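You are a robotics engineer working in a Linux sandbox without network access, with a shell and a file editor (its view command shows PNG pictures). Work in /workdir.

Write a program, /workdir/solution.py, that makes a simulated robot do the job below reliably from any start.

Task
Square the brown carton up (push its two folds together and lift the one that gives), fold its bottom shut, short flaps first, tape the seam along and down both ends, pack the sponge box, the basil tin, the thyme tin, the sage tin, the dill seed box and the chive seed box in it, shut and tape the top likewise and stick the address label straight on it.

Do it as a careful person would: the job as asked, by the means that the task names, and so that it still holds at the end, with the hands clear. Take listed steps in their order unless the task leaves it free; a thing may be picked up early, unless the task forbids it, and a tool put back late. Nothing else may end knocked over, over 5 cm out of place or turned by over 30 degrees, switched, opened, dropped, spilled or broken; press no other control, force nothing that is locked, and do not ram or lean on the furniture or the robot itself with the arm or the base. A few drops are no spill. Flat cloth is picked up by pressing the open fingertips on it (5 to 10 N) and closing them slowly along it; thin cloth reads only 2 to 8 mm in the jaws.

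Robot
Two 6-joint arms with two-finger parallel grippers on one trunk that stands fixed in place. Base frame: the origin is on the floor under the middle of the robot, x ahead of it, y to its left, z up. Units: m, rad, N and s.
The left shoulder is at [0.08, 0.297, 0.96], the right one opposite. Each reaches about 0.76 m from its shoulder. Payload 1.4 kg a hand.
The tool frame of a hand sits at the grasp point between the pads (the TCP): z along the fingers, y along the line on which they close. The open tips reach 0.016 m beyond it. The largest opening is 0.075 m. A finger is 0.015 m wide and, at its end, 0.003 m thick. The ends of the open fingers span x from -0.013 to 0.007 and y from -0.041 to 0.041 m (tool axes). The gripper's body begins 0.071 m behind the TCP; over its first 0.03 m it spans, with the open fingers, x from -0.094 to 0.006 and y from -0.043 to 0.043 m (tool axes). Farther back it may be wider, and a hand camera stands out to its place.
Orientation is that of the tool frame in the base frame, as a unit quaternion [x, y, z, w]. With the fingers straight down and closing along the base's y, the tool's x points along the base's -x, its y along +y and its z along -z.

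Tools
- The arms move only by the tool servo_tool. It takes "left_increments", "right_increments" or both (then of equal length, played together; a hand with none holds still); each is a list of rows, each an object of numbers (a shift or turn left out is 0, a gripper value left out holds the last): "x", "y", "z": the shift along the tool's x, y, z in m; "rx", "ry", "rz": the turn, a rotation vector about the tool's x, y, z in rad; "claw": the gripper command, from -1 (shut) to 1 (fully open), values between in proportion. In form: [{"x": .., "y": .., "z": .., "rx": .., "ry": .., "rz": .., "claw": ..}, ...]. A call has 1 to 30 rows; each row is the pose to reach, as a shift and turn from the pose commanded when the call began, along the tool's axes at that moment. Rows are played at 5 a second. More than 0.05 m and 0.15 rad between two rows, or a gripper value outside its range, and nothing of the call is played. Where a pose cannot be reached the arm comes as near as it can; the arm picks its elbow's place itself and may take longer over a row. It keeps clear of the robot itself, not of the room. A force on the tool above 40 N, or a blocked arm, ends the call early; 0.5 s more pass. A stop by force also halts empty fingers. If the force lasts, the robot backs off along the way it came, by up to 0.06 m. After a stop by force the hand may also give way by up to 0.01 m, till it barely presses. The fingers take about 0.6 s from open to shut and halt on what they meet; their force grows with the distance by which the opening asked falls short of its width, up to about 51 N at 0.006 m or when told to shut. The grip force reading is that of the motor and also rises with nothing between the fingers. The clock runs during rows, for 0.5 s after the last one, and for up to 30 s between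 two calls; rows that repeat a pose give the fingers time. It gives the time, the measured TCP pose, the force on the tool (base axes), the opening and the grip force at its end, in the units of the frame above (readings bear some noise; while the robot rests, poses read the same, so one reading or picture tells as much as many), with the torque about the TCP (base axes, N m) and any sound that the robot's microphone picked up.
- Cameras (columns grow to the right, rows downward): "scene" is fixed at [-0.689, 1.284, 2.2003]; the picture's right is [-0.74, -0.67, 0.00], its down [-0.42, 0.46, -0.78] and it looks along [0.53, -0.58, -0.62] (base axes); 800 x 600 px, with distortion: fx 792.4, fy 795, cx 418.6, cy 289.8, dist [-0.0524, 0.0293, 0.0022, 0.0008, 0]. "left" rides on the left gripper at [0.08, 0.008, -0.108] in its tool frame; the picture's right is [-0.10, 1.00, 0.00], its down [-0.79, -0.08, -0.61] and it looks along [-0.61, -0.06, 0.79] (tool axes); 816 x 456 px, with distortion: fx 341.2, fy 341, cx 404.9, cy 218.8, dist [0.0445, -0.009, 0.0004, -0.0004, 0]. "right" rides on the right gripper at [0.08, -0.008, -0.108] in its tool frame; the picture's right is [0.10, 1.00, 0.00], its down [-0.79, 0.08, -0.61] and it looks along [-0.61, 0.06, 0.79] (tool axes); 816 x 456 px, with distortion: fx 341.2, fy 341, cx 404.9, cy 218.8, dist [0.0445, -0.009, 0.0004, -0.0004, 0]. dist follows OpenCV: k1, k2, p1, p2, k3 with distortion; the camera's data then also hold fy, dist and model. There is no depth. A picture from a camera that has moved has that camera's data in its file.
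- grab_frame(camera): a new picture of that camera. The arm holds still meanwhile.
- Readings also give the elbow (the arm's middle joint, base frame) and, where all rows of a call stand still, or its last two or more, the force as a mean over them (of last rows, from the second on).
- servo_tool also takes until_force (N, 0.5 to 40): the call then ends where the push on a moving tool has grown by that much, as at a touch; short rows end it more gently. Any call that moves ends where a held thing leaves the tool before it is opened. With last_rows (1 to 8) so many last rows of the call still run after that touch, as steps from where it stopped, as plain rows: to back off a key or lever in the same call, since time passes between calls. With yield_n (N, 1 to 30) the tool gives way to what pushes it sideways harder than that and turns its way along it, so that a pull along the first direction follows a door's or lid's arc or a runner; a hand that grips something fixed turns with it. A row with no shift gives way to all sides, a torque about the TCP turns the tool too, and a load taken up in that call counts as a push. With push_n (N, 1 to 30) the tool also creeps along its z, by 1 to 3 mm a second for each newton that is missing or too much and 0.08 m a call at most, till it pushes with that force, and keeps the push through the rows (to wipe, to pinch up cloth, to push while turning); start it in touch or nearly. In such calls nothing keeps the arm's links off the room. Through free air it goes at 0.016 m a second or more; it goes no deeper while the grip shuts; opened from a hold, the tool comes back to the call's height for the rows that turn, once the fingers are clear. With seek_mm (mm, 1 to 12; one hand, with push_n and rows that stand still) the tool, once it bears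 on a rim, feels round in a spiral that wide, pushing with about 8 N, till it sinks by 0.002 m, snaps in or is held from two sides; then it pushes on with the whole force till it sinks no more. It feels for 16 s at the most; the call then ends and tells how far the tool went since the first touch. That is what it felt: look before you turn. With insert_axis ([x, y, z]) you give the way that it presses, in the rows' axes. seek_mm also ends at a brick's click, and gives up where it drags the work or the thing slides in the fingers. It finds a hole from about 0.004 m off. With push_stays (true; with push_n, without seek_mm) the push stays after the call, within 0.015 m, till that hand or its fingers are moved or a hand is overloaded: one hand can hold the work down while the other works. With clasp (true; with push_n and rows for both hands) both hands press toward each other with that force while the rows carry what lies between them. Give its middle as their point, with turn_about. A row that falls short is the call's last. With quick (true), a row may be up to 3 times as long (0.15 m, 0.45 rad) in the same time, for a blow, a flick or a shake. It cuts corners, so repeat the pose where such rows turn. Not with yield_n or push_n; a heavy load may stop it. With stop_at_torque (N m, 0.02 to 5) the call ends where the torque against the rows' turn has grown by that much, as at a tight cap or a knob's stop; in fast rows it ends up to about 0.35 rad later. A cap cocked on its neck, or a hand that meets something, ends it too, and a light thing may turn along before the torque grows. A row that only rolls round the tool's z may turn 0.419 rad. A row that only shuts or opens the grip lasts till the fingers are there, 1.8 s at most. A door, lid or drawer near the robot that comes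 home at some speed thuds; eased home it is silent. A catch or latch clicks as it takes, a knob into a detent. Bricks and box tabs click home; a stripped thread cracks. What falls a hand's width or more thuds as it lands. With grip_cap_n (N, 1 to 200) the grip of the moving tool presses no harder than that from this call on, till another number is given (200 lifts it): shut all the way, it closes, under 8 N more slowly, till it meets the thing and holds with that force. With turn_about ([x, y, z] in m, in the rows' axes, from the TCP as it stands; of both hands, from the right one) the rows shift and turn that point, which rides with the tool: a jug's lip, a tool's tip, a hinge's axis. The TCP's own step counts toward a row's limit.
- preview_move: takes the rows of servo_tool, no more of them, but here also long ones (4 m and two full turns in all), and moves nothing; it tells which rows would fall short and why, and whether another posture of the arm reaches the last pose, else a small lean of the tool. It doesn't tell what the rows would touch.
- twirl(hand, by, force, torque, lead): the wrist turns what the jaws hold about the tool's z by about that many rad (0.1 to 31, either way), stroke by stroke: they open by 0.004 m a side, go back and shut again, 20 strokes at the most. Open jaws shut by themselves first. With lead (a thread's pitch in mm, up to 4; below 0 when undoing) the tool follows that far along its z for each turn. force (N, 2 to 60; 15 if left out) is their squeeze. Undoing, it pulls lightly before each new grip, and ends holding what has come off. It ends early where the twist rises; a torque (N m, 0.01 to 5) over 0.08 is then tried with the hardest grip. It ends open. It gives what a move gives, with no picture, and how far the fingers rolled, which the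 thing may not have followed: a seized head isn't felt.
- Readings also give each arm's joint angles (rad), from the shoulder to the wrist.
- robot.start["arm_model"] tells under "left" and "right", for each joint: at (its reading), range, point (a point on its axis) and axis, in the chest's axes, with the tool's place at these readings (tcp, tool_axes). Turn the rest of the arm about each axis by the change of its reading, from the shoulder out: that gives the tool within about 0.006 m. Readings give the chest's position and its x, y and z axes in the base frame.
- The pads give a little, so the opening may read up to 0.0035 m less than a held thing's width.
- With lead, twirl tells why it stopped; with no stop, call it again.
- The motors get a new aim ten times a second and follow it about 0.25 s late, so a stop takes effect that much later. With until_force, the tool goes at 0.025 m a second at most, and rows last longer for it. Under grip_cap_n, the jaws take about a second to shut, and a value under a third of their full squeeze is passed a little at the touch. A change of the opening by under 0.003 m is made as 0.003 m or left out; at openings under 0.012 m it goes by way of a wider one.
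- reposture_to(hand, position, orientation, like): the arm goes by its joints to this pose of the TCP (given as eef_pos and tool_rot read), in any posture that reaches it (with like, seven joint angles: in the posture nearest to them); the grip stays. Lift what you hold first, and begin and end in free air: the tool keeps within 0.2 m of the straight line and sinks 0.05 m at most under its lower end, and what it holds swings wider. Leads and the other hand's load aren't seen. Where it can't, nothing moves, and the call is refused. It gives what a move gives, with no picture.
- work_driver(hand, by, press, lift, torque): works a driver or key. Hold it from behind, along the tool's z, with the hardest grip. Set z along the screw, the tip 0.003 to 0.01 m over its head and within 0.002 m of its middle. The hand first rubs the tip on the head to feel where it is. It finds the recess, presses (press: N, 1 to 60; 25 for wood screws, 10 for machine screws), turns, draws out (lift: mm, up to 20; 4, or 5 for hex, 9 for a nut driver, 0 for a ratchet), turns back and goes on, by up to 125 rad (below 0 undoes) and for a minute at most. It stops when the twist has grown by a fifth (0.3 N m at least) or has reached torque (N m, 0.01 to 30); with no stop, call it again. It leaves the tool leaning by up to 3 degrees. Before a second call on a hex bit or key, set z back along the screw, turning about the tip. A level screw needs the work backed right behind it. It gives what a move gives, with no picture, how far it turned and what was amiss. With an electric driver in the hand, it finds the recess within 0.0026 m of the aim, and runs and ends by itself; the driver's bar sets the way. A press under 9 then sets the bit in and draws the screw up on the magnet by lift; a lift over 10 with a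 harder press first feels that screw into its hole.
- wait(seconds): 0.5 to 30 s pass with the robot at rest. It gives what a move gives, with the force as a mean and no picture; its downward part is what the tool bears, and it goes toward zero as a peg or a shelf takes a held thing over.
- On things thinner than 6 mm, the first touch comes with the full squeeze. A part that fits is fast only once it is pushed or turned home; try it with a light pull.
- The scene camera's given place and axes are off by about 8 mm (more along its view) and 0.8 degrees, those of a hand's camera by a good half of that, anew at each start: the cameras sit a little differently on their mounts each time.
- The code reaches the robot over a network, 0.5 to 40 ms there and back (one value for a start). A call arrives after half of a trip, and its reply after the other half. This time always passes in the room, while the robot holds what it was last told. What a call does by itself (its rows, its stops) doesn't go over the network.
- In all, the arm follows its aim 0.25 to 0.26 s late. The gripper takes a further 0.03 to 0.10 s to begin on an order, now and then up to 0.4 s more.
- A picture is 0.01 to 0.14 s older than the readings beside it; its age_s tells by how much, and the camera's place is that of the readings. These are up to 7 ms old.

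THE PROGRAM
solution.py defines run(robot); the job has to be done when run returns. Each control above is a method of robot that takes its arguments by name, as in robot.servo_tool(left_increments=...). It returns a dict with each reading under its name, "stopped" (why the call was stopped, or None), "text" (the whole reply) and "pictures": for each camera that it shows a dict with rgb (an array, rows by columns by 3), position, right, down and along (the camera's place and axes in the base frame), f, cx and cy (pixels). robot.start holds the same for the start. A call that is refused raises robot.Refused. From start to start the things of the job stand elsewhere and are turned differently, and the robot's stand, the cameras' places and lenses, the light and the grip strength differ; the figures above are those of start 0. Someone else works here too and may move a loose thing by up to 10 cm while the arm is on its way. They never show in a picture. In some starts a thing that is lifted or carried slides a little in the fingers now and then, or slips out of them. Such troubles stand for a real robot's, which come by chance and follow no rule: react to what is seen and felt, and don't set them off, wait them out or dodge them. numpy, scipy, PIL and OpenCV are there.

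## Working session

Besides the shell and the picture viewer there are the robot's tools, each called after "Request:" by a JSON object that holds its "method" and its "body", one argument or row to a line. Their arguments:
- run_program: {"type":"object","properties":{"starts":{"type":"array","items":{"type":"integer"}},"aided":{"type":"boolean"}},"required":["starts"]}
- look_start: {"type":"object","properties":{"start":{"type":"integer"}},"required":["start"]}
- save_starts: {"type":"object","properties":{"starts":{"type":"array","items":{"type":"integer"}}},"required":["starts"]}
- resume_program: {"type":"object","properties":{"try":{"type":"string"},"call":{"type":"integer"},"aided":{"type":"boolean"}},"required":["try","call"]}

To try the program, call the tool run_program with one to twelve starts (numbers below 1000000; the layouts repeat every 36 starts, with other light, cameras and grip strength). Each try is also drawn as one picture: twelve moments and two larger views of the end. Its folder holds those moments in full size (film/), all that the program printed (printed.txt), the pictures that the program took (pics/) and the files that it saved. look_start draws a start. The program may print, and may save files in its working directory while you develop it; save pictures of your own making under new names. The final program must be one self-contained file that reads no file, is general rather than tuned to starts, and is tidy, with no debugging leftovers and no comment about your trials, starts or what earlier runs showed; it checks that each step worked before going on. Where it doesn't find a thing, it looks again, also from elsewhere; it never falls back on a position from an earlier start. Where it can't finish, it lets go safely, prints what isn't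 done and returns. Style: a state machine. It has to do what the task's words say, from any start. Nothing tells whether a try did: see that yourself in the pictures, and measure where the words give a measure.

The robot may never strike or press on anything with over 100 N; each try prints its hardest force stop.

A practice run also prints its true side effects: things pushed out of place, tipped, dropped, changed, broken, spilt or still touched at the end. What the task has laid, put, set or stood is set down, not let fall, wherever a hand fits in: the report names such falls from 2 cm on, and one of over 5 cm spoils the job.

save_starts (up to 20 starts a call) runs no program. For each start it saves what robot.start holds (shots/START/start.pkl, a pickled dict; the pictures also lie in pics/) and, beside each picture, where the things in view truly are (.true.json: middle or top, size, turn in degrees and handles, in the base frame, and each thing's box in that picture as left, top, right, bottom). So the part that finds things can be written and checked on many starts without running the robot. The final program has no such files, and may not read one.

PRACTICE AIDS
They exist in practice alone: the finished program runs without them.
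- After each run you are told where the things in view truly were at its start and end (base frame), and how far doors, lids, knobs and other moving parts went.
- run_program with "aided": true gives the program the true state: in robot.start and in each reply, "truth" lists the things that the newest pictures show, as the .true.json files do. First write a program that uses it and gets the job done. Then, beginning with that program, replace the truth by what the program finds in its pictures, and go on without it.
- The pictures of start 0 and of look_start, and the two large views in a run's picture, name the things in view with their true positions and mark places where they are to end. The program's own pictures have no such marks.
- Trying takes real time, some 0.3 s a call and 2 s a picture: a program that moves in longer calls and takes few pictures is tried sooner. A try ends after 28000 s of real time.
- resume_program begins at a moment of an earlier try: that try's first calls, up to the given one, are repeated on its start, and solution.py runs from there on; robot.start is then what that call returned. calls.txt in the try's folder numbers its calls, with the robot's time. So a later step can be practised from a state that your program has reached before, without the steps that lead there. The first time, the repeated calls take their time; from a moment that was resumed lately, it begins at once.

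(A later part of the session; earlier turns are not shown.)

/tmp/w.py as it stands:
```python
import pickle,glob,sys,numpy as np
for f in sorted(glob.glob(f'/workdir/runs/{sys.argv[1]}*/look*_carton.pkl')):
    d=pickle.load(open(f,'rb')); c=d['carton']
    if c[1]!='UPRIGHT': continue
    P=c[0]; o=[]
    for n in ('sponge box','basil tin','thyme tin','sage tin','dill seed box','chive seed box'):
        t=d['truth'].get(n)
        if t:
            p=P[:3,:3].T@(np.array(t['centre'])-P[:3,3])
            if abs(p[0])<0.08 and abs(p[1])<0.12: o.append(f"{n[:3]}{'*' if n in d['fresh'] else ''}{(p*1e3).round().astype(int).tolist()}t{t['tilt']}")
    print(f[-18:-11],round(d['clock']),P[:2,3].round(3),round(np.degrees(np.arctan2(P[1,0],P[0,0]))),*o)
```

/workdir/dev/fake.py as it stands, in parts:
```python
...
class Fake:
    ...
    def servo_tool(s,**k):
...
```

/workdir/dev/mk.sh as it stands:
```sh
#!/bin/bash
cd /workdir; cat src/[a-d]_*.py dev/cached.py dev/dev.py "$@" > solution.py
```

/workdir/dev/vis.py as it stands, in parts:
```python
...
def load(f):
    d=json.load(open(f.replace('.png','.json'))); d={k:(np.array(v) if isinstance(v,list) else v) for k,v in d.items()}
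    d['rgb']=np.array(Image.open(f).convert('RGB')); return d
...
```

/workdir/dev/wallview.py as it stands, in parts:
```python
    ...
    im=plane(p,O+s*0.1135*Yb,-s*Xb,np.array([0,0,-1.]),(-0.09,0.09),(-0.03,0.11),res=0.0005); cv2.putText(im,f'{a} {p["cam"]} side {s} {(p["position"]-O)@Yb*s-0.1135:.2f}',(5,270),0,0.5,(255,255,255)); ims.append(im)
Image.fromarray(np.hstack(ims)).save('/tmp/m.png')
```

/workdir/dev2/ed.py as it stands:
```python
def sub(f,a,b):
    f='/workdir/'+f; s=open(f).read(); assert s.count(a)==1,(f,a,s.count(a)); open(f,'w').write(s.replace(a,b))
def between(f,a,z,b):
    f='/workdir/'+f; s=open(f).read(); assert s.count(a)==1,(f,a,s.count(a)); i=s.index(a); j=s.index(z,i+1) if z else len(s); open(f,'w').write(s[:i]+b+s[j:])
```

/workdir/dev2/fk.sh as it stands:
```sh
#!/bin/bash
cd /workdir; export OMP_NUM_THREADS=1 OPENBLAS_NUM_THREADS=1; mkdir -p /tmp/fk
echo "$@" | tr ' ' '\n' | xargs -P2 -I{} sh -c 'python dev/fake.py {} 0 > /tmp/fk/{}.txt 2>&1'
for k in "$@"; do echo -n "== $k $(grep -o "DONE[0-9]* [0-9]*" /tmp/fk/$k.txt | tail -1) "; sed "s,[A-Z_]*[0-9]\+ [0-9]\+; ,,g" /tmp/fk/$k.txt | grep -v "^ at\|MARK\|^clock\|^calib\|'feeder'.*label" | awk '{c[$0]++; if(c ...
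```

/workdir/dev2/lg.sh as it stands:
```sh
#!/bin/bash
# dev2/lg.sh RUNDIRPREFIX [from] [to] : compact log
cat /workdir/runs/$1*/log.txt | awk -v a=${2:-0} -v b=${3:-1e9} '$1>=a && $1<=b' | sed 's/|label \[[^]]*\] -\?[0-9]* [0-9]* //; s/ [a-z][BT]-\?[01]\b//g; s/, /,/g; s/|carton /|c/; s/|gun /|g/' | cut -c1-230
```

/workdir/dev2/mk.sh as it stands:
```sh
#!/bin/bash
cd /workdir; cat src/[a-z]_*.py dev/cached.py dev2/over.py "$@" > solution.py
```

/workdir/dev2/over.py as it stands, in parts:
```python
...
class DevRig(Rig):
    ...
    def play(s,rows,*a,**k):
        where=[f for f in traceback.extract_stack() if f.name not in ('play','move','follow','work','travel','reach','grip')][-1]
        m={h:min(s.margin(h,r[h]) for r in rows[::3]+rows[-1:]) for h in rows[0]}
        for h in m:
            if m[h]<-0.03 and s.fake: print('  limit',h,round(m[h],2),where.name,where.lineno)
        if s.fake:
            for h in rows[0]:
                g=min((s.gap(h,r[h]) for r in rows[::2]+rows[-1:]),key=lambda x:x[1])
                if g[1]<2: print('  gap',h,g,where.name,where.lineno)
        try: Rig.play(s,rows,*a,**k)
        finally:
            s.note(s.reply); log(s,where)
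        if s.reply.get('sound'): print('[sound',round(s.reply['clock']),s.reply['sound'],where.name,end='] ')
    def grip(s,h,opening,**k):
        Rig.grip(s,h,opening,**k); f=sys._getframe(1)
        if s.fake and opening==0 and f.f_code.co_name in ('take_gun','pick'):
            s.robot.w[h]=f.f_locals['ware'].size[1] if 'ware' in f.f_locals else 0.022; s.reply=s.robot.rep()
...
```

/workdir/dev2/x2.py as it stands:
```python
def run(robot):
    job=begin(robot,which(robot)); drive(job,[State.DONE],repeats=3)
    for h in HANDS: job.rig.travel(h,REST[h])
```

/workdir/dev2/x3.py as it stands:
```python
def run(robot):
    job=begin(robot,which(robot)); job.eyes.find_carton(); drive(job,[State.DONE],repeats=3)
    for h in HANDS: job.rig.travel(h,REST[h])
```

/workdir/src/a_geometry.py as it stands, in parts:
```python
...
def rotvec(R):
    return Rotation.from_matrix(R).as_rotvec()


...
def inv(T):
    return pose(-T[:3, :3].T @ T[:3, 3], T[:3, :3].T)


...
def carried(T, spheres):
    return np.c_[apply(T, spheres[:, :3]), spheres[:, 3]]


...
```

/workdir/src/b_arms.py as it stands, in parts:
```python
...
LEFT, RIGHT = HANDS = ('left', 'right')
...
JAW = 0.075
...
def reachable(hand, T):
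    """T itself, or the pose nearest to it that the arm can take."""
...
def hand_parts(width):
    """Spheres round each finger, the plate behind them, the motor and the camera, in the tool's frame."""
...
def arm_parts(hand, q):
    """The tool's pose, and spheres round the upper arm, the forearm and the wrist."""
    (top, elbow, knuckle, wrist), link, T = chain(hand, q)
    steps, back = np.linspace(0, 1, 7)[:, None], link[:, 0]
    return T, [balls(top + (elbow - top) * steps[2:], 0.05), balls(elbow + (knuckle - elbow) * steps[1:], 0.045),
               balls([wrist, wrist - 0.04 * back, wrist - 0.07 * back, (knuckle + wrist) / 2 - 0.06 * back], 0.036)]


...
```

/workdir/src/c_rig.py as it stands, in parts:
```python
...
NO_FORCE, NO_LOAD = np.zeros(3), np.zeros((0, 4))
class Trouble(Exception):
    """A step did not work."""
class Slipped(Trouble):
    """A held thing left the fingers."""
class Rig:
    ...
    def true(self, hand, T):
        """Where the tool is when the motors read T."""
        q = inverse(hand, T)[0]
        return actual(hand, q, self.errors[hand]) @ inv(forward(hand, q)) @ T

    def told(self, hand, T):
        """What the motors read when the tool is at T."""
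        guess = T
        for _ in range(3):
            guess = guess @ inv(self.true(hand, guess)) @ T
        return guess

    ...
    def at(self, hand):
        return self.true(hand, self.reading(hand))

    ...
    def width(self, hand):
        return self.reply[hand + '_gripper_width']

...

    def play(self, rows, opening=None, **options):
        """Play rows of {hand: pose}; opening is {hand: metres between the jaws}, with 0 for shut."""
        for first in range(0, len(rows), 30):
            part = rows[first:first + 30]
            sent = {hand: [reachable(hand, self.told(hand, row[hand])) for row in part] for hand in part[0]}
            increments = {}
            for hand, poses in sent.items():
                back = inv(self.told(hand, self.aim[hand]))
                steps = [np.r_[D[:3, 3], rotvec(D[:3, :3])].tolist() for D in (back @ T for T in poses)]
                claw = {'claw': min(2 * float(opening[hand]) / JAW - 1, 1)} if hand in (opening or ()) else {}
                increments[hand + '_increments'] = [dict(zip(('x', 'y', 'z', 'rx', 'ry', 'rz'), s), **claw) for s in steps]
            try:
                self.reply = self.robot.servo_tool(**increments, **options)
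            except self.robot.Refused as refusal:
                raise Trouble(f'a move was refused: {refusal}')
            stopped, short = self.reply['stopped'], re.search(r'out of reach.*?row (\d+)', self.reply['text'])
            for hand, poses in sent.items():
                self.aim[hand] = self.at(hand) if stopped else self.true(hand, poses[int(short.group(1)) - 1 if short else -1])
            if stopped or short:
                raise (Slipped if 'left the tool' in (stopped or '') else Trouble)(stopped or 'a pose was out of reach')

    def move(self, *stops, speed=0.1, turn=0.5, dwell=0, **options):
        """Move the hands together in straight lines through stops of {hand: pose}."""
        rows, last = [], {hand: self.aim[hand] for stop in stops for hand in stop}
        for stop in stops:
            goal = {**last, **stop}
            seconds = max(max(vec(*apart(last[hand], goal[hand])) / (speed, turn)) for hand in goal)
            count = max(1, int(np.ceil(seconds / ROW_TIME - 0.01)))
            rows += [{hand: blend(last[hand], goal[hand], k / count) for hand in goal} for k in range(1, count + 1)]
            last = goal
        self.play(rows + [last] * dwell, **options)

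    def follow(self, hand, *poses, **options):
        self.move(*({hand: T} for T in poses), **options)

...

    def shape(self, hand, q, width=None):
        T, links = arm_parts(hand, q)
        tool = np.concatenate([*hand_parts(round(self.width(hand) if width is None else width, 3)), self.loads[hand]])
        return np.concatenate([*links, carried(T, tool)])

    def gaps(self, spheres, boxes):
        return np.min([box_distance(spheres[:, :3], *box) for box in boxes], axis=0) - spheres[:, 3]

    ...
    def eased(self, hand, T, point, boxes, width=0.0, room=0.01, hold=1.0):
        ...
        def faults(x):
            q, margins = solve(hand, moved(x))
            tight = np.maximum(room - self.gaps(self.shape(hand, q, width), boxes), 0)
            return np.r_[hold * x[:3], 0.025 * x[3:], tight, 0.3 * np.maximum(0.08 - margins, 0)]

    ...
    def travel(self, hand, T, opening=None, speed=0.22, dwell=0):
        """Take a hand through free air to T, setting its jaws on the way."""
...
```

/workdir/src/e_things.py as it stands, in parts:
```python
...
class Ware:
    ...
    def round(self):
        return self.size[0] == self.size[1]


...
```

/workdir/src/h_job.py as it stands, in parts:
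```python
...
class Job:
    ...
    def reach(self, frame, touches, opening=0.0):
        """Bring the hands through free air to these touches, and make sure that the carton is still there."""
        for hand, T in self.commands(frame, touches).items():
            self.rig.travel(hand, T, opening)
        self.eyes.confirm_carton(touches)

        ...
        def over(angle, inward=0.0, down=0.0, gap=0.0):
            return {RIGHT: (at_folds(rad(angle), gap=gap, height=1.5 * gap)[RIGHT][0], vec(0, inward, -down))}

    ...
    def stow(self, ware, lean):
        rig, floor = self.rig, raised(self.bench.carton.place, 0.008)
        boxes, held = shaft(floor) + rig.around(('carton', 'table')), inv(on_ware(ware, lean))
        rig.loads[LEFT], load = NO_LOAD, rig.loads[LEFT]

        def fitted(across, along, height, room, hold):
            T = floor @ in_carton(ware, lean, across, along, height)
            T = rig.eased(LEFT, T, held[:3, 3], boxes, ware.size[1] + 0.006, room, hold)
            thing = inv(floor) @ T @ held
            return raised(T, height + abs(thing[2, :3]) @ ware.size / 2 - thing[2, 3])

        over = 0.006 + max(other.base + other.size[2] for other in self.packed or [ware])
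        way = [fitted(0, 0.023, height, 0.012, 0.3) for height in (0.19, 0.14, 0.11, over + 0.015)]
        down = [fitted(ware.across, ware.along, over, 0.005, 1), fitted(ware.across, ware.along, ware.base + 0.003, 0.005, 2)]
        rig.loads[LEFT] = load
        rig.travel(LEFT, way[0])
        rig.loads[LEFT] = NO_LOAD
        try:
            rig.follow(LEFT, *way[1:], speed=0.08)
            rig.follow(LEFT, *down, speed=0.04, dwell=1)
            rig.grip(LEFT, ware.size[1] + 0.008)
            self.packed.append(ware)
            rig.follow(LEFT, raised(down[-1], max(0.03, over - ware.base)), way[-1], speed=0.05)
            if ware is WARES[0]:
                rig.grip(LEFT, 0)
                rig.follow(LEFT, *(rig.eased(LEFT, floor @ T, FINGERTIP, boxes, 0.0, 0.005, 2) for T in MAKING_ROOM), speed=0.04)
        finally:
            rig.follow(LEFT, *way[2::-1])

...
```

```bash
cd /workdir; python /tmp/w.py 085 | head -9;  dev2/lg.sh 085 670 1330 | grep -v "stow\|pick\|look" | sed 's/ [a-z][BW]-\?[0-9]*//g' | cut -c1-150 | awk 'NR<14 || $1>955 && $1<1090 || $1>1280'
```

```text
look001 671 [ 0.394 -0.017] 5
look003 700 [0.362 0.037] -6
look005 754 [0.362 0.037] -6 spo*[-39, 2, 27]t3
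look007 794 [0.362 0.037] -6 spo*[-39, 2, 27]t3 bas*[49, 31, 22]t7
look009 834 [0.362 0.037] -6 spo*[-39, 2, 27]t3 bas*[49, 31, 22]t7 thy*[50, -26, 22]t7
look011 876 [0.362 0.037] -6 spo*[-40, 2, 27]t3 bas*[49, 31, 22]t7 thy*[50, -26, 22]t7 sag*[-46, -3, 63]t3
look013 920 [0.362 0.037] -6 spo*[-40, 2, 27]t3 bas*[49, 31, 22]t7 thy*[50, -26, 22]t7 sag*[-46, -3, 63]t3 dil*[47, -1, 51]t1
look015 956 [0.362 0.037] -6 spo*[-40, 2, 27]t3 bas*[49, 31, 22]t7 thy*[50, -26, 22]t7 sag*[-46, -3, 63]t3 dil*[48, -1, 51]t0 chi*[43, 2, 75]t0
look017 985 [0.368 0.014] -1 spo*[-40, 3, 27]t3 bas*[49, 31, 22]t7 thy*[50, -24, 22]t6 sag*[-46, -3, 63]t3 dil*[47, 0, 51]t0 chi*[43, 3, 75]t0
676.3 shove:1143 |c[0.47,-0.007,0.792] -85 90 l[383,123,847]F[0,0,1]w0 r[317,-159,973]F[1,0,0]w75
681.3 shove:1143 |c[0.47,-0.007,0.792] -85 90 l[383,123,847]F[-1,0,1]w0 r[405,-156,848]F[-2,-1,1]w0
683.3 shove:1144 |c[0.47,-0.006,0.792] -85 90 l[384,97,825]F[1,4,3]w0 r[405,-130,825]F[0,-5,3]w0
686.7 shove:1145 |c[0.441,0.028,0.792] -94 90 l[372,144,821]F[2,2,-1]w0 r[356,-84,824]F[3,-2,0]w0
688.0 shove:1148 |c[0.439,0.028,0.792] -95 90 l[374,170,847]F[5,0,-1]w0 r[351,-110,850]F[-1,0,-2]w0
703.5 pack:1448 |c[0.438,0.032,0.792] -96 90 |g[0.415,-0.411,0.778] 62 0 l[292,172,973]F[0,-1,1]w75 r[329,-328,964]F[-5,1,-1]w74
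962.2 shove:1143 |c[0.438,0.032,0.792] -96 90 l[377,178,847]F[5,0,-1]w0 r[285,-99,975]F[0,0,1]w74
966.6 shove:1143 |c[0.438,0.032,0.792] -96 90 l[377,178,847]F[1,1,-1]w0 r[346,-105,847]F[4,0,-2]w0
968.4 shove:1144 |c[0.439,0.034,0.792] -95 90 l[373,150,825]F[0,5,3]w0 r[352,-77,827]F[0,-4,3]w0
970.6 shove:1145 |c[0.444,0.016,0.792] -91 90 l[368,128,821]F[4,3,-1]w0 r[368,-100,824]F[-4,-2,0]w0
971.9 shove:1148 |c[0.444,0.016,0.792] -91 90 l[368,153,847]F[0,0,-2]w0 r[369,-129,849]F[2,1,-2]w0
990.0 fold_short:1273 |c[0.444,0.016,0.792] -91 90 l[338,157,896]F[-5,0,0]w0 r[264,-103,977]F[-1,0,0]w75
995.2 fold_short:1273 |c[0.444,0.016,0.792] -91 90 l[338,157,897]F[-2,-1,0]w0 r[335,-127,898]F[-3,0,1]w0
999.7 fold_short:1274 lT152 rT149 |c[0.444,0.017,0.792] -91 90 l[339,107,802]F[-5,-2,1]w0 r[335,-76,803]F[-3,4,1]w0
1011.8 fold_short:1276 lT92 rT91 |c[0.444,0.017,0.792] -91 90 l[337,99,896]F[-1,-1,-2]w0 r[335,-70,897]F[0,1,-2]w0
1028.1 fold_flap:1302 lT92 rT91 |c[0.444,0.017,0.792] -91 90 l[474,14,877]F[-9,1,0]w0 r[295,-123,974]F[0,1,1]w74
1037.1 fold_flap:1302 lT92 rT91 |c[0.444,0.017,0.792] -91 90 l[475,13,877]F[-4,1,0]w0 r[268,22,910]F[0,-4,0]w0
1037.8 fold_flap:1303 lT92 rT91 |c[0.444,0.017,0.792] -91 90 l[467,15,873]F[3,-1,0]w0 r[268,22,910]F[1,0,1]w0
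1042.6 fold_flap:1304 bT90 fT2 lT92 rT91 |c[0.445,0.018,0.792] -91 90 l[456,16,876]F[-6,2,-1]w0 r[339,16,846]F[-2,-1,7]w0
1053.7 fold_flap:1306 bT53 fT2 lT92 rT91 |c[0.447,0.019,0.792] -91 90 l[476,16,876]F[-8,2,0]w0 r[291,22,927]F[2,1,-2]w0
1060.5 fold_flap:1302 bT53 fT2 lT92 rT91 |c[0.447,0.019,0.792] -91 90 l[476,16,876]F[-4,1,1]w0 r[266,19,858]F[-2,-2,0]w0
1061.7 fold_flap:1302 bT53 fT2 lT92 rT91 |c[0.447,0.019,0.792] -91 90 l[476,17,899]F[-6,0,-1]w0 r[266,19,858]F[-2,-1,1]w0
1062.7 fold_flap:1303 bT53 fT2 lT92 rT91 |c[0.447,0.019,0.792] -91 90 l[476,17,899]F[-2,0,-1]w0 r[275,20,833]F[-1,0,1]w0
1067.2 fold_flap:1304 bT53 fT90 lT92 rT91 |c[0.449,0.018,0.792] -91 90 l[400,20,841]F[0,-2,10]w0 r[287,22,834]F[2,1,-3]w0
1078.3 fold_flap:1306 bT53 fT53 lT92 rT91 |c[0.449,0.018,0.792] -91 90 l[454,16,919]F[-8,0,-1]w0 r[268,23,861]F[2,2,-3]w0
1305.8 label:1518 bT90 fT90 lT92 |c[0.505,0.018,0.792] -79 90 |g[0.544,-0.373,0.778] 3 0 l[345,132,938]F[1,0,-1]w75 r[465,-512,828]F[-3,2,2]w24
1307.5 label:1519 bT90 fT90 lT92 |c[0.505,0.018,0.792] -79 90 |g[0.544,-0.373,0.778] 3 0 l[345,132,938]F[2,0,0]w75 r[499,-509,823]F[-3,2,1]w24
1309.1 label:1520 bT90 fT90 lT92 |c[0.505,0.018,0.792] -79 90 |g[0.544,-0.373,0.778] 3 0 l[345,132,938]F[0,0,-1]w75 r[495,-509,822]F[0,-1,-1]w10 STOP 
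1310.4 back_off:497 bT90 fT90 lT92 |c[0.505,0.018,0.792] -79 90 |g[0.544,-0.373,0.778] 3 0 l[345,132,938]F[0,0,-1]w75 r[495,-508,862]F[1,0,-2]w10
1311.8 back_off:497 bT90 fT90 lT92 |c[0.505,0.018,0.792] -79 90 |g[0.544,-0.373,0.778] 3 0 l[345,132,938]F[0,0,0]w75 r[495,-508,901]F[0,0,-3]w10
1324.1 run:1715 bT90 fT90 lT92 rT91 |c[0.505,0.018,0.792] -79 90 l[288,458,974]F[0,-1,-1]w75 r[371,-144,937]F[-2,2,1]w75
1328.4 run:1715 bT90 rT91 |c[0.505,0.018,0.792] -79 90 |g[0.544,-0.373,0.778] 3 0 l[288,458,974]F[1,1,-1]w75 r[331,-329,964]F[-1,0,-2]w75
```

```bash
cd /workdir; cat dev2/x7.py | cut -c1-260; cat dev2/lab.py | cut -c1-260; for r in 077 078; do dev2/lg.sh $r | sed 's/ [a-z][BWT]-\?[0-9]*//g; s/|c[^|]*|//' | cut -c1-150 | head -14; done; grep -n "1305\|1307\|1309" runs/085_start0/calls.txt; tail -c 900 runs/085_start0/printed.txt
```

```text
def see(g,tag,cam=LEFT):
    g.pic(cam,tag); t=g.fresh.get('address label') if not g.fake else None
    print(tag,t and [t[k] for k in ('centre','yaw','tilt','foot_top_z')],'F',g.force(RIGHT),'tip',apply(g.at(RIGHT),FINGERTIP))
def run(robot):
    job=begin(robot,which(robot)); g=job.rig; B=job.bench.carton.crease
    L=job.bench.station@pose((-0.005,-0.137,0.046)); T=L@pinch(rad(-18),rad(40)); at=lambda *d: shifted(T,L[:3,:3]@V(*d))
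    g.travel(RIGHT,at(-0.03,0,0.004),0.024)
    peek(g,LEFT,apply(L,(-0.06,0.2,0.07)),apply(L,(-0.03,0,0)),'side')
    g.follow(RIGHT,T,speed=0.04,dwell=1); see(g,'in')
    g.follow(RIGHT,at(0.003,0,0.009),speed=0.02,dwell=2,opening={RIGHT:0.01}); see(g,'narrow')
    g.follow(RIGHT,at(0.005,0,0.012),speed=0.02,dwell=1); 
    try: g.grip(RIGHT,0,force=20)
    except Trouble as e: print(e)
    see(g,'shut'); mark(job,'pinched')
    g.follow(RIGHT,at(0.008,0,0.035),speed=0.03); see(g,'peel')
    g.follow(RIGHT,at(0.02,0,0.07),at(0.02,0,0.15),speed=0.04,dwell=1); see(g,'up')
    F=B@pose((-0.034,0,0.003),Rz(np.pi/2))
    peek(g,LEFT,apply(F,(0.12,0.12,0.09)),apply(F,(0,0,0.02)),'look')
    g.loads[RIGHT]=NO_LOAD
    H=F@pose((0.04,0,0.135))@pinch(rad(-18),rad(40))
    g.follow(RIGHT,raised(g.aim[RIGHT],H[2,3]-g.aim[RIGHT][2,3]),H,speed=0.08,dwell=3); see(g,'over'); mark(job,'over')
    print(apply(inv(F),g.fresh['address label']['centre']) if not g.fake else '')
def pinch(yaw,pitch,roll=1,depth=0.012):
    R=Ry(pitch)@Rz(yaw)@np.column_stack([roll*Y,roll*Z,X]); return fingertip((-0.057+depth,0,0),R,(-0.003,0,0.016))
def lab(g,tag):
    g.pic(RIGHT,tag); t=g.fresh.get('address label') if not g.fake else None
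    print(tag,t and {k:t[k] for k in t if k not in('name',)},'F',g.force(RIGHT),'w',g.width(RIGHT))
811.4 run:1510 g[0.453,-0.333,0.778] -12 0 l[330,331,963]F[0,-1,0]w0 r[378,-459,863]F[1,1,-3]w0
813.5 run:1511 g[0.453,-0.333,0.778] -12 0 l[330,331,963]F[0,-1,1]w0 r[380,-460,932]F[1,0,-3]w0
822.7 run:1512 g[0.453,-0.333,0.778] -12 0 l[330,331,963]F[0,0,0]w0 r[395,-47,933]F[0,0,1]w0
827.4 peek:1425 g[0.453,-0.333,0.778] -12 0 l[377,-36,968]F[-2,2,1]w0 r[394,-47,932]F[0,1,1]w0
832.8 peek:1425 g[0.453,-0.333,0.778] -12 0 l[397,24,1000]F[2,-1,3]w0 r[395,-47,932]F[-2,0,0]w0
835.6 peek:1425 g[0.453,-0.333,0.778] -12 0 l[415,-20,960]F[-8,1,-2]w0 r[395,-47,932]F[-3,0,1]w0
825.5 peek:1425 g[0.453,-0.333,0.778] -12 0 l[381,32,905]F[0,0,-1]w0 r[395,-48,932]F[0,0,1]w0
827.4 run:1516 g[0.453,-0.333,0.778] -12 0 l[382,32,905]F[0,1,-1]w0 r[389,9,936]F[-2,-2,0]w0
828.5 run:1518 g[0.453,-0.333,0.778] -12 0 l[381,35,904]F[1,0,0]w0 r[391,11,926]F[-1,-1,3]w0
829.9 run:1518 g[0.453,-0.333,0.778] -12 0 l[382,34,904]F[1,0,0]w0 r[390,-2,908]F[0,1,2]w0
831.4 run:1518 g[0.453,-0.333,0.778] -12 0 l[382,34,904]F[0,0,0]w0 r[391,-15,886]F[0,1,2]w0
832.8 run:1518 g[0.453,-0.333,0.778] -12 0 l[382,34,904]F[0,0,0]w0 r[390,-21,867]F[0,0,4]w0
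833.9 run:1518 g[0.453,-0.333,0.778] -12 0 l[382,34,904]F[0,0,-1]w0 r[390,-22,859]F[0,0,5]w0
835.6 run:1520 g[0.453,-0.333,0.778] -12 0 l[382,34,904]F[1,0,0]w0 r[389,-23,856]F[-2,-1,3]w6
837.4 run:1521 g[0.453,-0.333,0.778] -12 0 l[382,34,904]F[0,-1,0]w0 r[392,-49,852]F[3,1,-2]w6
838.9 run:1522 g[0.453,-0.333,0.778] -12 0 l[382,34,904]F[1,0,0]w0 r[393,-74,881]F[2,0,-3]w6
535:535 1305.8 s servo_tool
536:536 1307.5 s servo_tool
537:537 1309.1 s servo_tool
 resumed 084 PACK13
PACK0 671; FOLD_SHORT7 956; FOLD_LONG9 1023; TAPE11 1089; RETURN_GUN13 1236; LABEL15 1256; TROUBLE 1309 stopped in row 4 (right hand): the held thing left the tool; the commanded pose is now the measured one [('label', 1520), ('follow', 372), ('move', 369)]
DONE17 1320; 
```

```bash
cd /workdir; for r in 075 076; do echo == $r; dev2/lg.sh $r | sed 's/ [a-z][BWT]-\?[0-9]*//g; s/|c[^|]*|//' | cut -c1-150 | tail -9; cat runs/${r}_start12/printed.txt | cut -c1-200 | tail -7; done; ls runs/085_start0 | grep -i "label\|hang"; ls runs/085_start0/pics | tail -8
```

```text
== 075
775.4 take_gun:1175 g[0.329,-0.326,0.778] 49 0 l[331,331,965]F[1,1,0]w0 r[301,-380,766]F[-1,1,4]w22
778.9 move_gun:1205 g[0.45,-0.335,0.808] -12 1 l[331,331,965]F[1,0,0]w0 r[389,-339,796]F[-6,0,-2]w22
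780.0 put_gun:1185 g[0.449,-0.333,0.78] -12 1 l[331,331,965]F[1,0,-1]w0 r[388,-336,768]F[-1,0,0]w22
781.4 put_gun:1186 g[0.452,-0.333,0.778] -12 0 l[331,331,965]F[1,1,0]w0 r[390,-337,765]F[-1,0,3]w22
783.1 release_gun:1192 g[0.452,-0.333,0.778] -12 0 l[331,331,965]F[0,0,0]w0 r[390,-337,764]F[-2,1,2]w50
784.4 release_gun:1193 g[0.452,-0.333,0.778] -12 0 l[331,331,965]F[0,0,0]w0 r[389,-337,833]F[-2,0,-2]w50
787.2 peek:1425 g[0.452,-0.333,0.778] -12 0 l[331,331,965]F[1,0,0]w0 r[356,-431,879]F[1,1,2]w50
790.7 peek:1425 g[0.452,-0.333,0.778] -12 0 l[331,331,965]F[1,0,0]w0 r[374,-433,865]F[-4,-2,2]w50
794.7 peek:1425 g[0.452,-0.333,0.778] -12 0 l[331,331,965]F[0,-1,1]w0 r[385,-471,872]F[-4,3,-1]w50
 resumed 073 RETURN_GUN2
MARK RETURN_GUN0 763.9
 gun off [ 8. -4.  0.] 1 0
 gun off [-0.  2.  0.] 1 0
MARK LABEL2 784.4
== 076
787.2 shove:1018 g[0.452,-0.333,0.778] -12 0 l[332,120,848]F[1,-1,0]w0 r[390,-337,834]F[0,0,-2]w50
792.2 shove:1018 g[0.452,-0.333,0.778] -12 0 l[332,120,848]F[0,0,0]w0 r[530,-86,851]F[-9,0,0]w0
794.1 shove:1019 g[0.452,-0.333,0.778] -12 0 l[353,99,825]F[-5,4,1]w0 r[510,-66,824]F[7,-2,0]w0
798.6 shove:1020 g[0.452,-0.333,0.778] -12 0 l[428,133,824]F[-4,2,1]w0 r[429,-95,824]F[5,-1,-1]w0
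800.0 shove:1023 g[0.452,-0.333,0.778] -12 0 l[429,159,849]F[3,-1,-2]w0 r[429,-123,849]F[0,1,-4]w0
802.1 run:1506 g[0.452,-0.333,0.778] -12 0 l[330,331,963]F[2,0,0]w0 r[429,-123,849]F[0,1,-2]w0
807.2 run:1508 g[0.452,-0.333,0.778] -12 0 l[330,331,963]F[1,-1,-1]w0 r[345,-447,828]F[2,0,-3]w24
808.7 run:1509 g[0.452,-0.333,0.778] -12 0 l[331,331,964]F[0,-1,0]w0 r[373,-453,823]F[-3,0,1]w24
809.7 run:1510 g[0.453,-0.333,0.778] -12 0 l[330,331,963]F[0,-1,0]w0 r[381,-461,839]F[1,0,1]w0 STOP stopped in row 2 (right hand): the force on the to
    ~~~~~~~~~^^^^^^^^^^^^^^^^^^^^^^^^^^^^^^^^^^^^^^^^^^^^^^^^^^^^^^^^^^^^^^^^^
  File "solution.py", line 1391, in play
    try: Rig.play(s,rows,*a,**k)
         ~~~~~~~~^^^^^^^^^^^^^^^
  File "solution.py", line 351, in play
    raise (Slipped if 'left the tool' in (stopped or '') else Trouble)(stopped or 'a pose was out of reach')
<run_path>.Trouble: stopped in row 2 (right hand): the force on the tool passed its limit at 40 N (the readings are from after the stop); the commanded pose is now the measured one
look034_label.pkl
603_left.json
603_left.png
604_right.json
604_right.png
607_left.json
607_left.png
608_right.json
608_right.png
```

```bash
cd /workdir; for r in 079 080; do echo == $r; dev2/lg.sh $r | sed 's/ [a-z][BWT]-\?[0-9]*//g; s/|c[^|]*|//; s/g\[[^]]*\] -12 0//' | cut -c1-150 | head -12; cat runs/${r}_start12/printed.txt | cut -c1-160 | head -9; done
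cat > dev2/lk.py <<'E'
"""python dev2/lk.py RUN k1 k2.. : montage of recorded looks"""
import sys,glob,pickle,cv2,numpy as np
ims=[]
for k in sys.argv[2:]:
    f=glob.glob(f'/workdir/runs/{sys.argv[1]}*/look{int(k):03d}_*.pkl')[0]; d=pickle.load(open(f,'rb'))
    for v in d['views']:
        im=cv2.imdecode(v['png'],1); im=(255*(im/255.)**0.7).astype('uint8')
        if v['pose'][2,1]>0: im=np.ascontiguousarray(im[::-1,::-1])
        cv2.putText(im,f[-18:-4]+' '+v['hand'],(4,14),0,0.5,(255,255,0),1); ims.append(im)
if len(ims)%2 and len(ims)>1: ims.append(ims[0]*0)
W=ims[0] if len(ims)==1 else np.vstack([np.hstack(ims[i:i+2]) for i in range(0,len(ims),2)])
cv2.imwrite('/tmp/m.png',W[...,::-1])
E
python dev2/lk.py 085 34 35
```

```text
== 079
808.4 run:1514  l[331,331,963]F[0,0,-1]w0 r[345,-447,828]F[-1,-1,3]w24
816.5 peek:1425  l[367,-386,837]F[0,-1,3]w0 r[345,-446,828]F[-1,0,3]w24
818.0 run:1516 g[0.456,-0.334,0.779] -13 1 l[375,-381,831]F[3,4,1]w0 r[373,-446,821]F[-8,-1,6]w24
819.6 run:1517 g[0.456,-0.333,0.778] -13 0 l[369,-385,834]F[0,2,1]w0 r[373,-447,826]F[-3,0,-3]w10
820.5 run:1518 g[0.456,-0.333,0.778] -13 0 l[368,-385,835]F[-1,3,1]w0 r[373,-448,828]F[-2,1,-2]w10
822.4 run:1519 g[0.457,-0.334,0.778] -13 0 l[367,-385,835]F[0,2,1]w0 r[380,-453,838]F[-2,2,2]w0
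823.8 run:1522 g[0.457,-0.334,0.778] -13 0 l[367,-385,835]F[-1,2,1]w0 r[382,-455,860]F[0,0,-3]w0
827.5 run:1523 g[0.457,-0.334,0.778] -13 0 l[367,-385,835]F[-1,2,1]w0 r[393,-459,974]F[1,0,-3]w0
832.1 peek:1425 g[0.457,-0.334,0.778] -13 0 l[351,16,891]F[1,-3,-1]w0 r[394,-459,974]F[1,0,-2]w0
839.8 run:1528 g[0.457,-0.334,0.778] -13 0 l[351,16,891]F[0,-1,-1]w0 r[394,14,982]F[-3,-1,-1]w0
 resumed 076 shoved
in [[0.416, -0.467, 0.824], -103.0, 0, [0.823, 0.825]] F [-7.9 -0.7  5.8] tip [ 0.3735 -0.4458  0.8209]
narrow [[0.417, -0.467, 0.828], -103.0, 0, [0.824, 0.831]] F [-2.9  0.5 -3.3] tip [ 0.3729 -0.447   0.8258]
shut [[0.423, -0.472, 0.836], -103.0, 0, [0.824, 0.848]] F [-2.3  2.2  2.1] tip [ 0.3803 -0.4535  0.8381]
MARK pinched 822.4
peel [[0.422, -0.475, 0.847], -103.0, 22, [0.824, 0.87]] F [-0.3 -0.2 -3.1] tip [ 0.3823 -0.4553  0.8596]
up [[0.42, -0.476, 0.942], -103.0, 51, [0.899, 0.985]] F [ 0.9 -0.5 -2.8] tip [ 0.3935 -0.4588  0.9737]
over [[0.407, 0.043, 0.95], 1.0, 51, [0.906, 0.994]] F [-2.8 -1.1 -1.1] tip [0.3942 0.0137 0.9825]
MARK over 839.8
== 080
847.8 run:1516 g[0.457,-0.334,0.778] -13 0 l[393,119,897]F[-7,1,-1]w0 r[395,14,982]F[-2,0,0]w0
849.3 run:1517 g[0.457,-0.334,0.778] -13 0 l[393,119,897]F[-4,0,0]w0 r[381,8,945]F[0,0,3]w0
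850.9 run:1518 g[0.457,-0.334,0.778] -13 0 l[393,119,897]F[-3,0,0]w0 r[381,8,926]F[0,0,1]w0
852.6 run:1519 g[0.457,-0.334,0.778] -13 0 l[393,119,897]F[-3,0,0]w0 r[382,-13,901]F[-5,-1,0]w0
854.5 run:1520 g[0.457,-0.334,0.778] -13 0 l[394,119,897]F[-2,0,0]w0 r[382,-25,861]F[-1,1,3]w0
857.3 run:1521 g[0.457,-0.334,0.778] -13 0 l[395,68,843]F[-1,0,4]w0 r[382,-25,861]F[0,1,2]w0
859.5 run:1522 g[0.457,-0.334,0.778] -13 0 l[395,23,843]F[-4,3,4]w0 r[381,-26,860]F[-1,0,2]w0
860.8 run:1523 g[0.457,-0.334,0.778] -13 0 l[396,21,843]F[0,2,5]w0 r[381,-24,863]F[1,1,-4]w10
862.1 run:1526 g[0.457,-0.334,0.778] -13 0 l[396,21,843]F[0,1,7]w0 r[384,-40,863]F[2,2,-2]w10
863.5 run:1526 g[0.457,-0.334,0.778] -13 0 l[396,21,843]F[0,3,5]w0 r[384,-54,863]F[4,1,-1]w10
865.0 run:1526 g[0.457,-0.334,0.778] -13 0 l[396,21,843]F[0,3,6]w0 r[385,-74,863]F[3,0,-2]w10
 resumed 079 over
above [[0.394, 0.037, 0.912], 1.0, 52, [0.868, 0.956]] F [0.4 0.1 2.7] tip [0.3815 0.0079 0.9448]
touch [[0.394, 0.037, 0.894], 1.0, 51, [0.85, 0.937]] F [-0.2 -0.3  1. ] tip [0.3807 0.0079 0.9263]
30 [[0.393, 0.027, 0.878], 1.0, 36, [0.845, 0.911]] F [-4.8 -0.9  0.2] tip [ 0.3817 -0.0129  0.9006]
2 [[0.393, 0.021, 0.858], 1.0, 2, [0.845, 0.871]] F [-1.2  0.8  2.7] tip [ 0.3824 -0.0252  0.8609]
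MARK laid 854.5
press [[0.392, 0.021, 0.858], 2.0, 1, [0.845, 0.871]] F [-0.3  0.9  2.5] tip [ 0.3819 -0.0253  0.8607]
stroke [[0.392, 0.018, 0.857], 2.0, 0, [0.845, 0.87]] F [-0.7 -0.4  2.1] tip [ 0.3812 -0.0256  0.86  ]
MARK stroked 859.5
```

View /tmp/m.png

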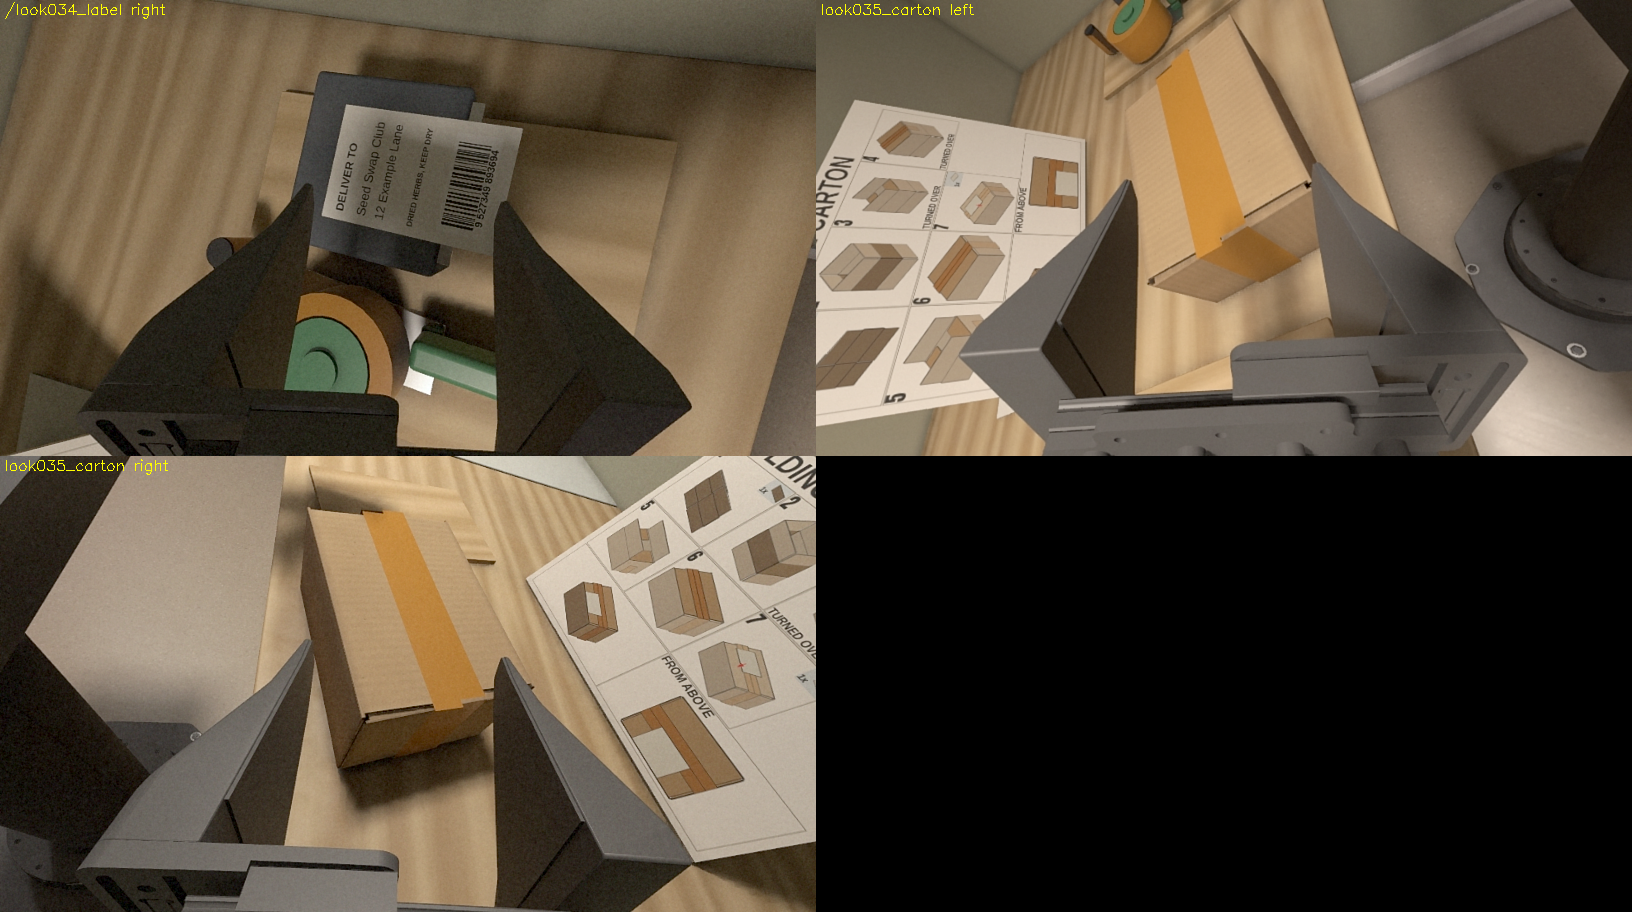

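```bash
cd /workdir; cat > /tmp/e.py <<'E'
from ed import *
between('src/c_rig.py','    def play(self','    def move(self','''    def play(self, rows, opening=None, **options):
        """Play rows of {hand: pose}; opening is {hand: metres between the jaws}, with 0 for shut."""
        while rows:
            sent = {hand: [reachable(hand, self.told(hand, row[hand])) for row in rows[:30]] for hand in rows[0]}
            increments = {}
            for hand, poses in sent.items():
                back = inv(self.told(hand, self.aim[hand]))
                steps = [np.r_[D[:3, 3], rotvec(D[:3, :3])].tolist() for D in (back @ T for T in poses)]
                claw = {'claw': min(2 * float(opening[hand]) / JAW - 1, 1)} if hand in (opening or ()) else {}
                increments[hand + '_increments'] = [dict(zip(('x', 'y', 'z', 'rx', 'ry', 'rz'), s), **claw) for s in steps]
            try:
                self.reply = self.robot.servo_tool(**increments, **options)
            except self.robot.Refused as refusal:
                raise Trouble(f'a move was refused: {refusal}')
            stopped, short = self.reply['stopped'], re.search(r'out of reach.*?row (\\d+)', self.reply['text'])
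            for hand, poses in sent.items():
                self.aim[hand] = self.at(hand) if stopped else self.true(hand, poses[int(short.group(1)) - 1 if short else -1])
            slip = re.search(r'row (\\d+).*left the tool', stopped or '')
            if slip and any(len(self.loads[hand]) for hand in sent):
                raise Slipped(stopped)
            if short or stopped and not slip:
                raise Trouble(stopped or 'a pose was out of reach')
            rows = rows[int(slip.group(1)) if slip else 30:]

''')
sub('src/c_rig.py','''    def shape(self, hand, q, width=None):
        T, links = arm_parts(hand, q)
        tool = np.concatenate([*hand_parts(round(self.width(hand) if width is None else width, 3)), self.loads[hand]])
        return np.concatenate([*links, carried(T, tool)])
''','''    def shape(self, hand, q, width=None, bare=False):
        T, links = arm_parts(hand, q)
        tool = hand_parts(round(self.width(hand) if width is None else width, 3))
        return np.concatenate([*links, carried(T, np.concatenate([*tool, NO_LOAD if bare else self.loads[hand]]))])
''')
sub('src/c_rig.py','self.gaps(self.shape(hand, q, width), boxes), 0)','self.gaps(self.shape(hand, q, width, bare=True), boxes), 0)')
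sub('src/h_job.py','''        rig.loads[LEFT], load = NO_LOAD, rig.loads[LEFT]
''','')
sub('src/h_job.py','''        rig.loads[LEFT] = load
        rig.travel(LEFT, way[0])
        rig.loads[LEFT] = NO_LOAD
''','''        rig.travel(LEFT, way[0])
''')
sub('src/h_job.py','''            rig.grip(LEFT, ware.size[1] + 0.008)
''','''            rig.loads[LEFT] = NO_LOAD
            rig.grip(LEFT, ware.size[1] + 0.008)
''')
sub('src/h_job.py','''        finally:
            rig.follow(LEFT, *way[2::-1])''','''        finally:
            rig.loads[LEFT] = NO_LOAD
            rig.follow(LEFT, *way[2::-1])''')
sub('dev2/over.py',"        if s.reply.get('sound')","        if 'left the tool' in (s.reply['stopped'] or ''): print('[slip',round(s.reply['clock']),where.name,end='] ')\n        if s.reply.get('sound')")
E
PYTHONPATH=dev2 python /tmp/e.py; dev2/mk.sh dev2/x3.py; dev/call.sh 085 | tail -2
```

```text
LABEL15 1256.1 ['517 1256.1 s servo_tool', '518 1256.1 s grab_frame']
DONE17 1320.4 ['545 1320.4 s servo_tool', '546 1320.4 s grab_frame', '547 1320.5 s grab_frame']
```

```bash
cd /workdir; dev2/mk.sh dev2/x2.py; dev2/fk.sh 7 2
```

```text
== 7 DONE30 1179 
== 2 DONE30 1190 
```

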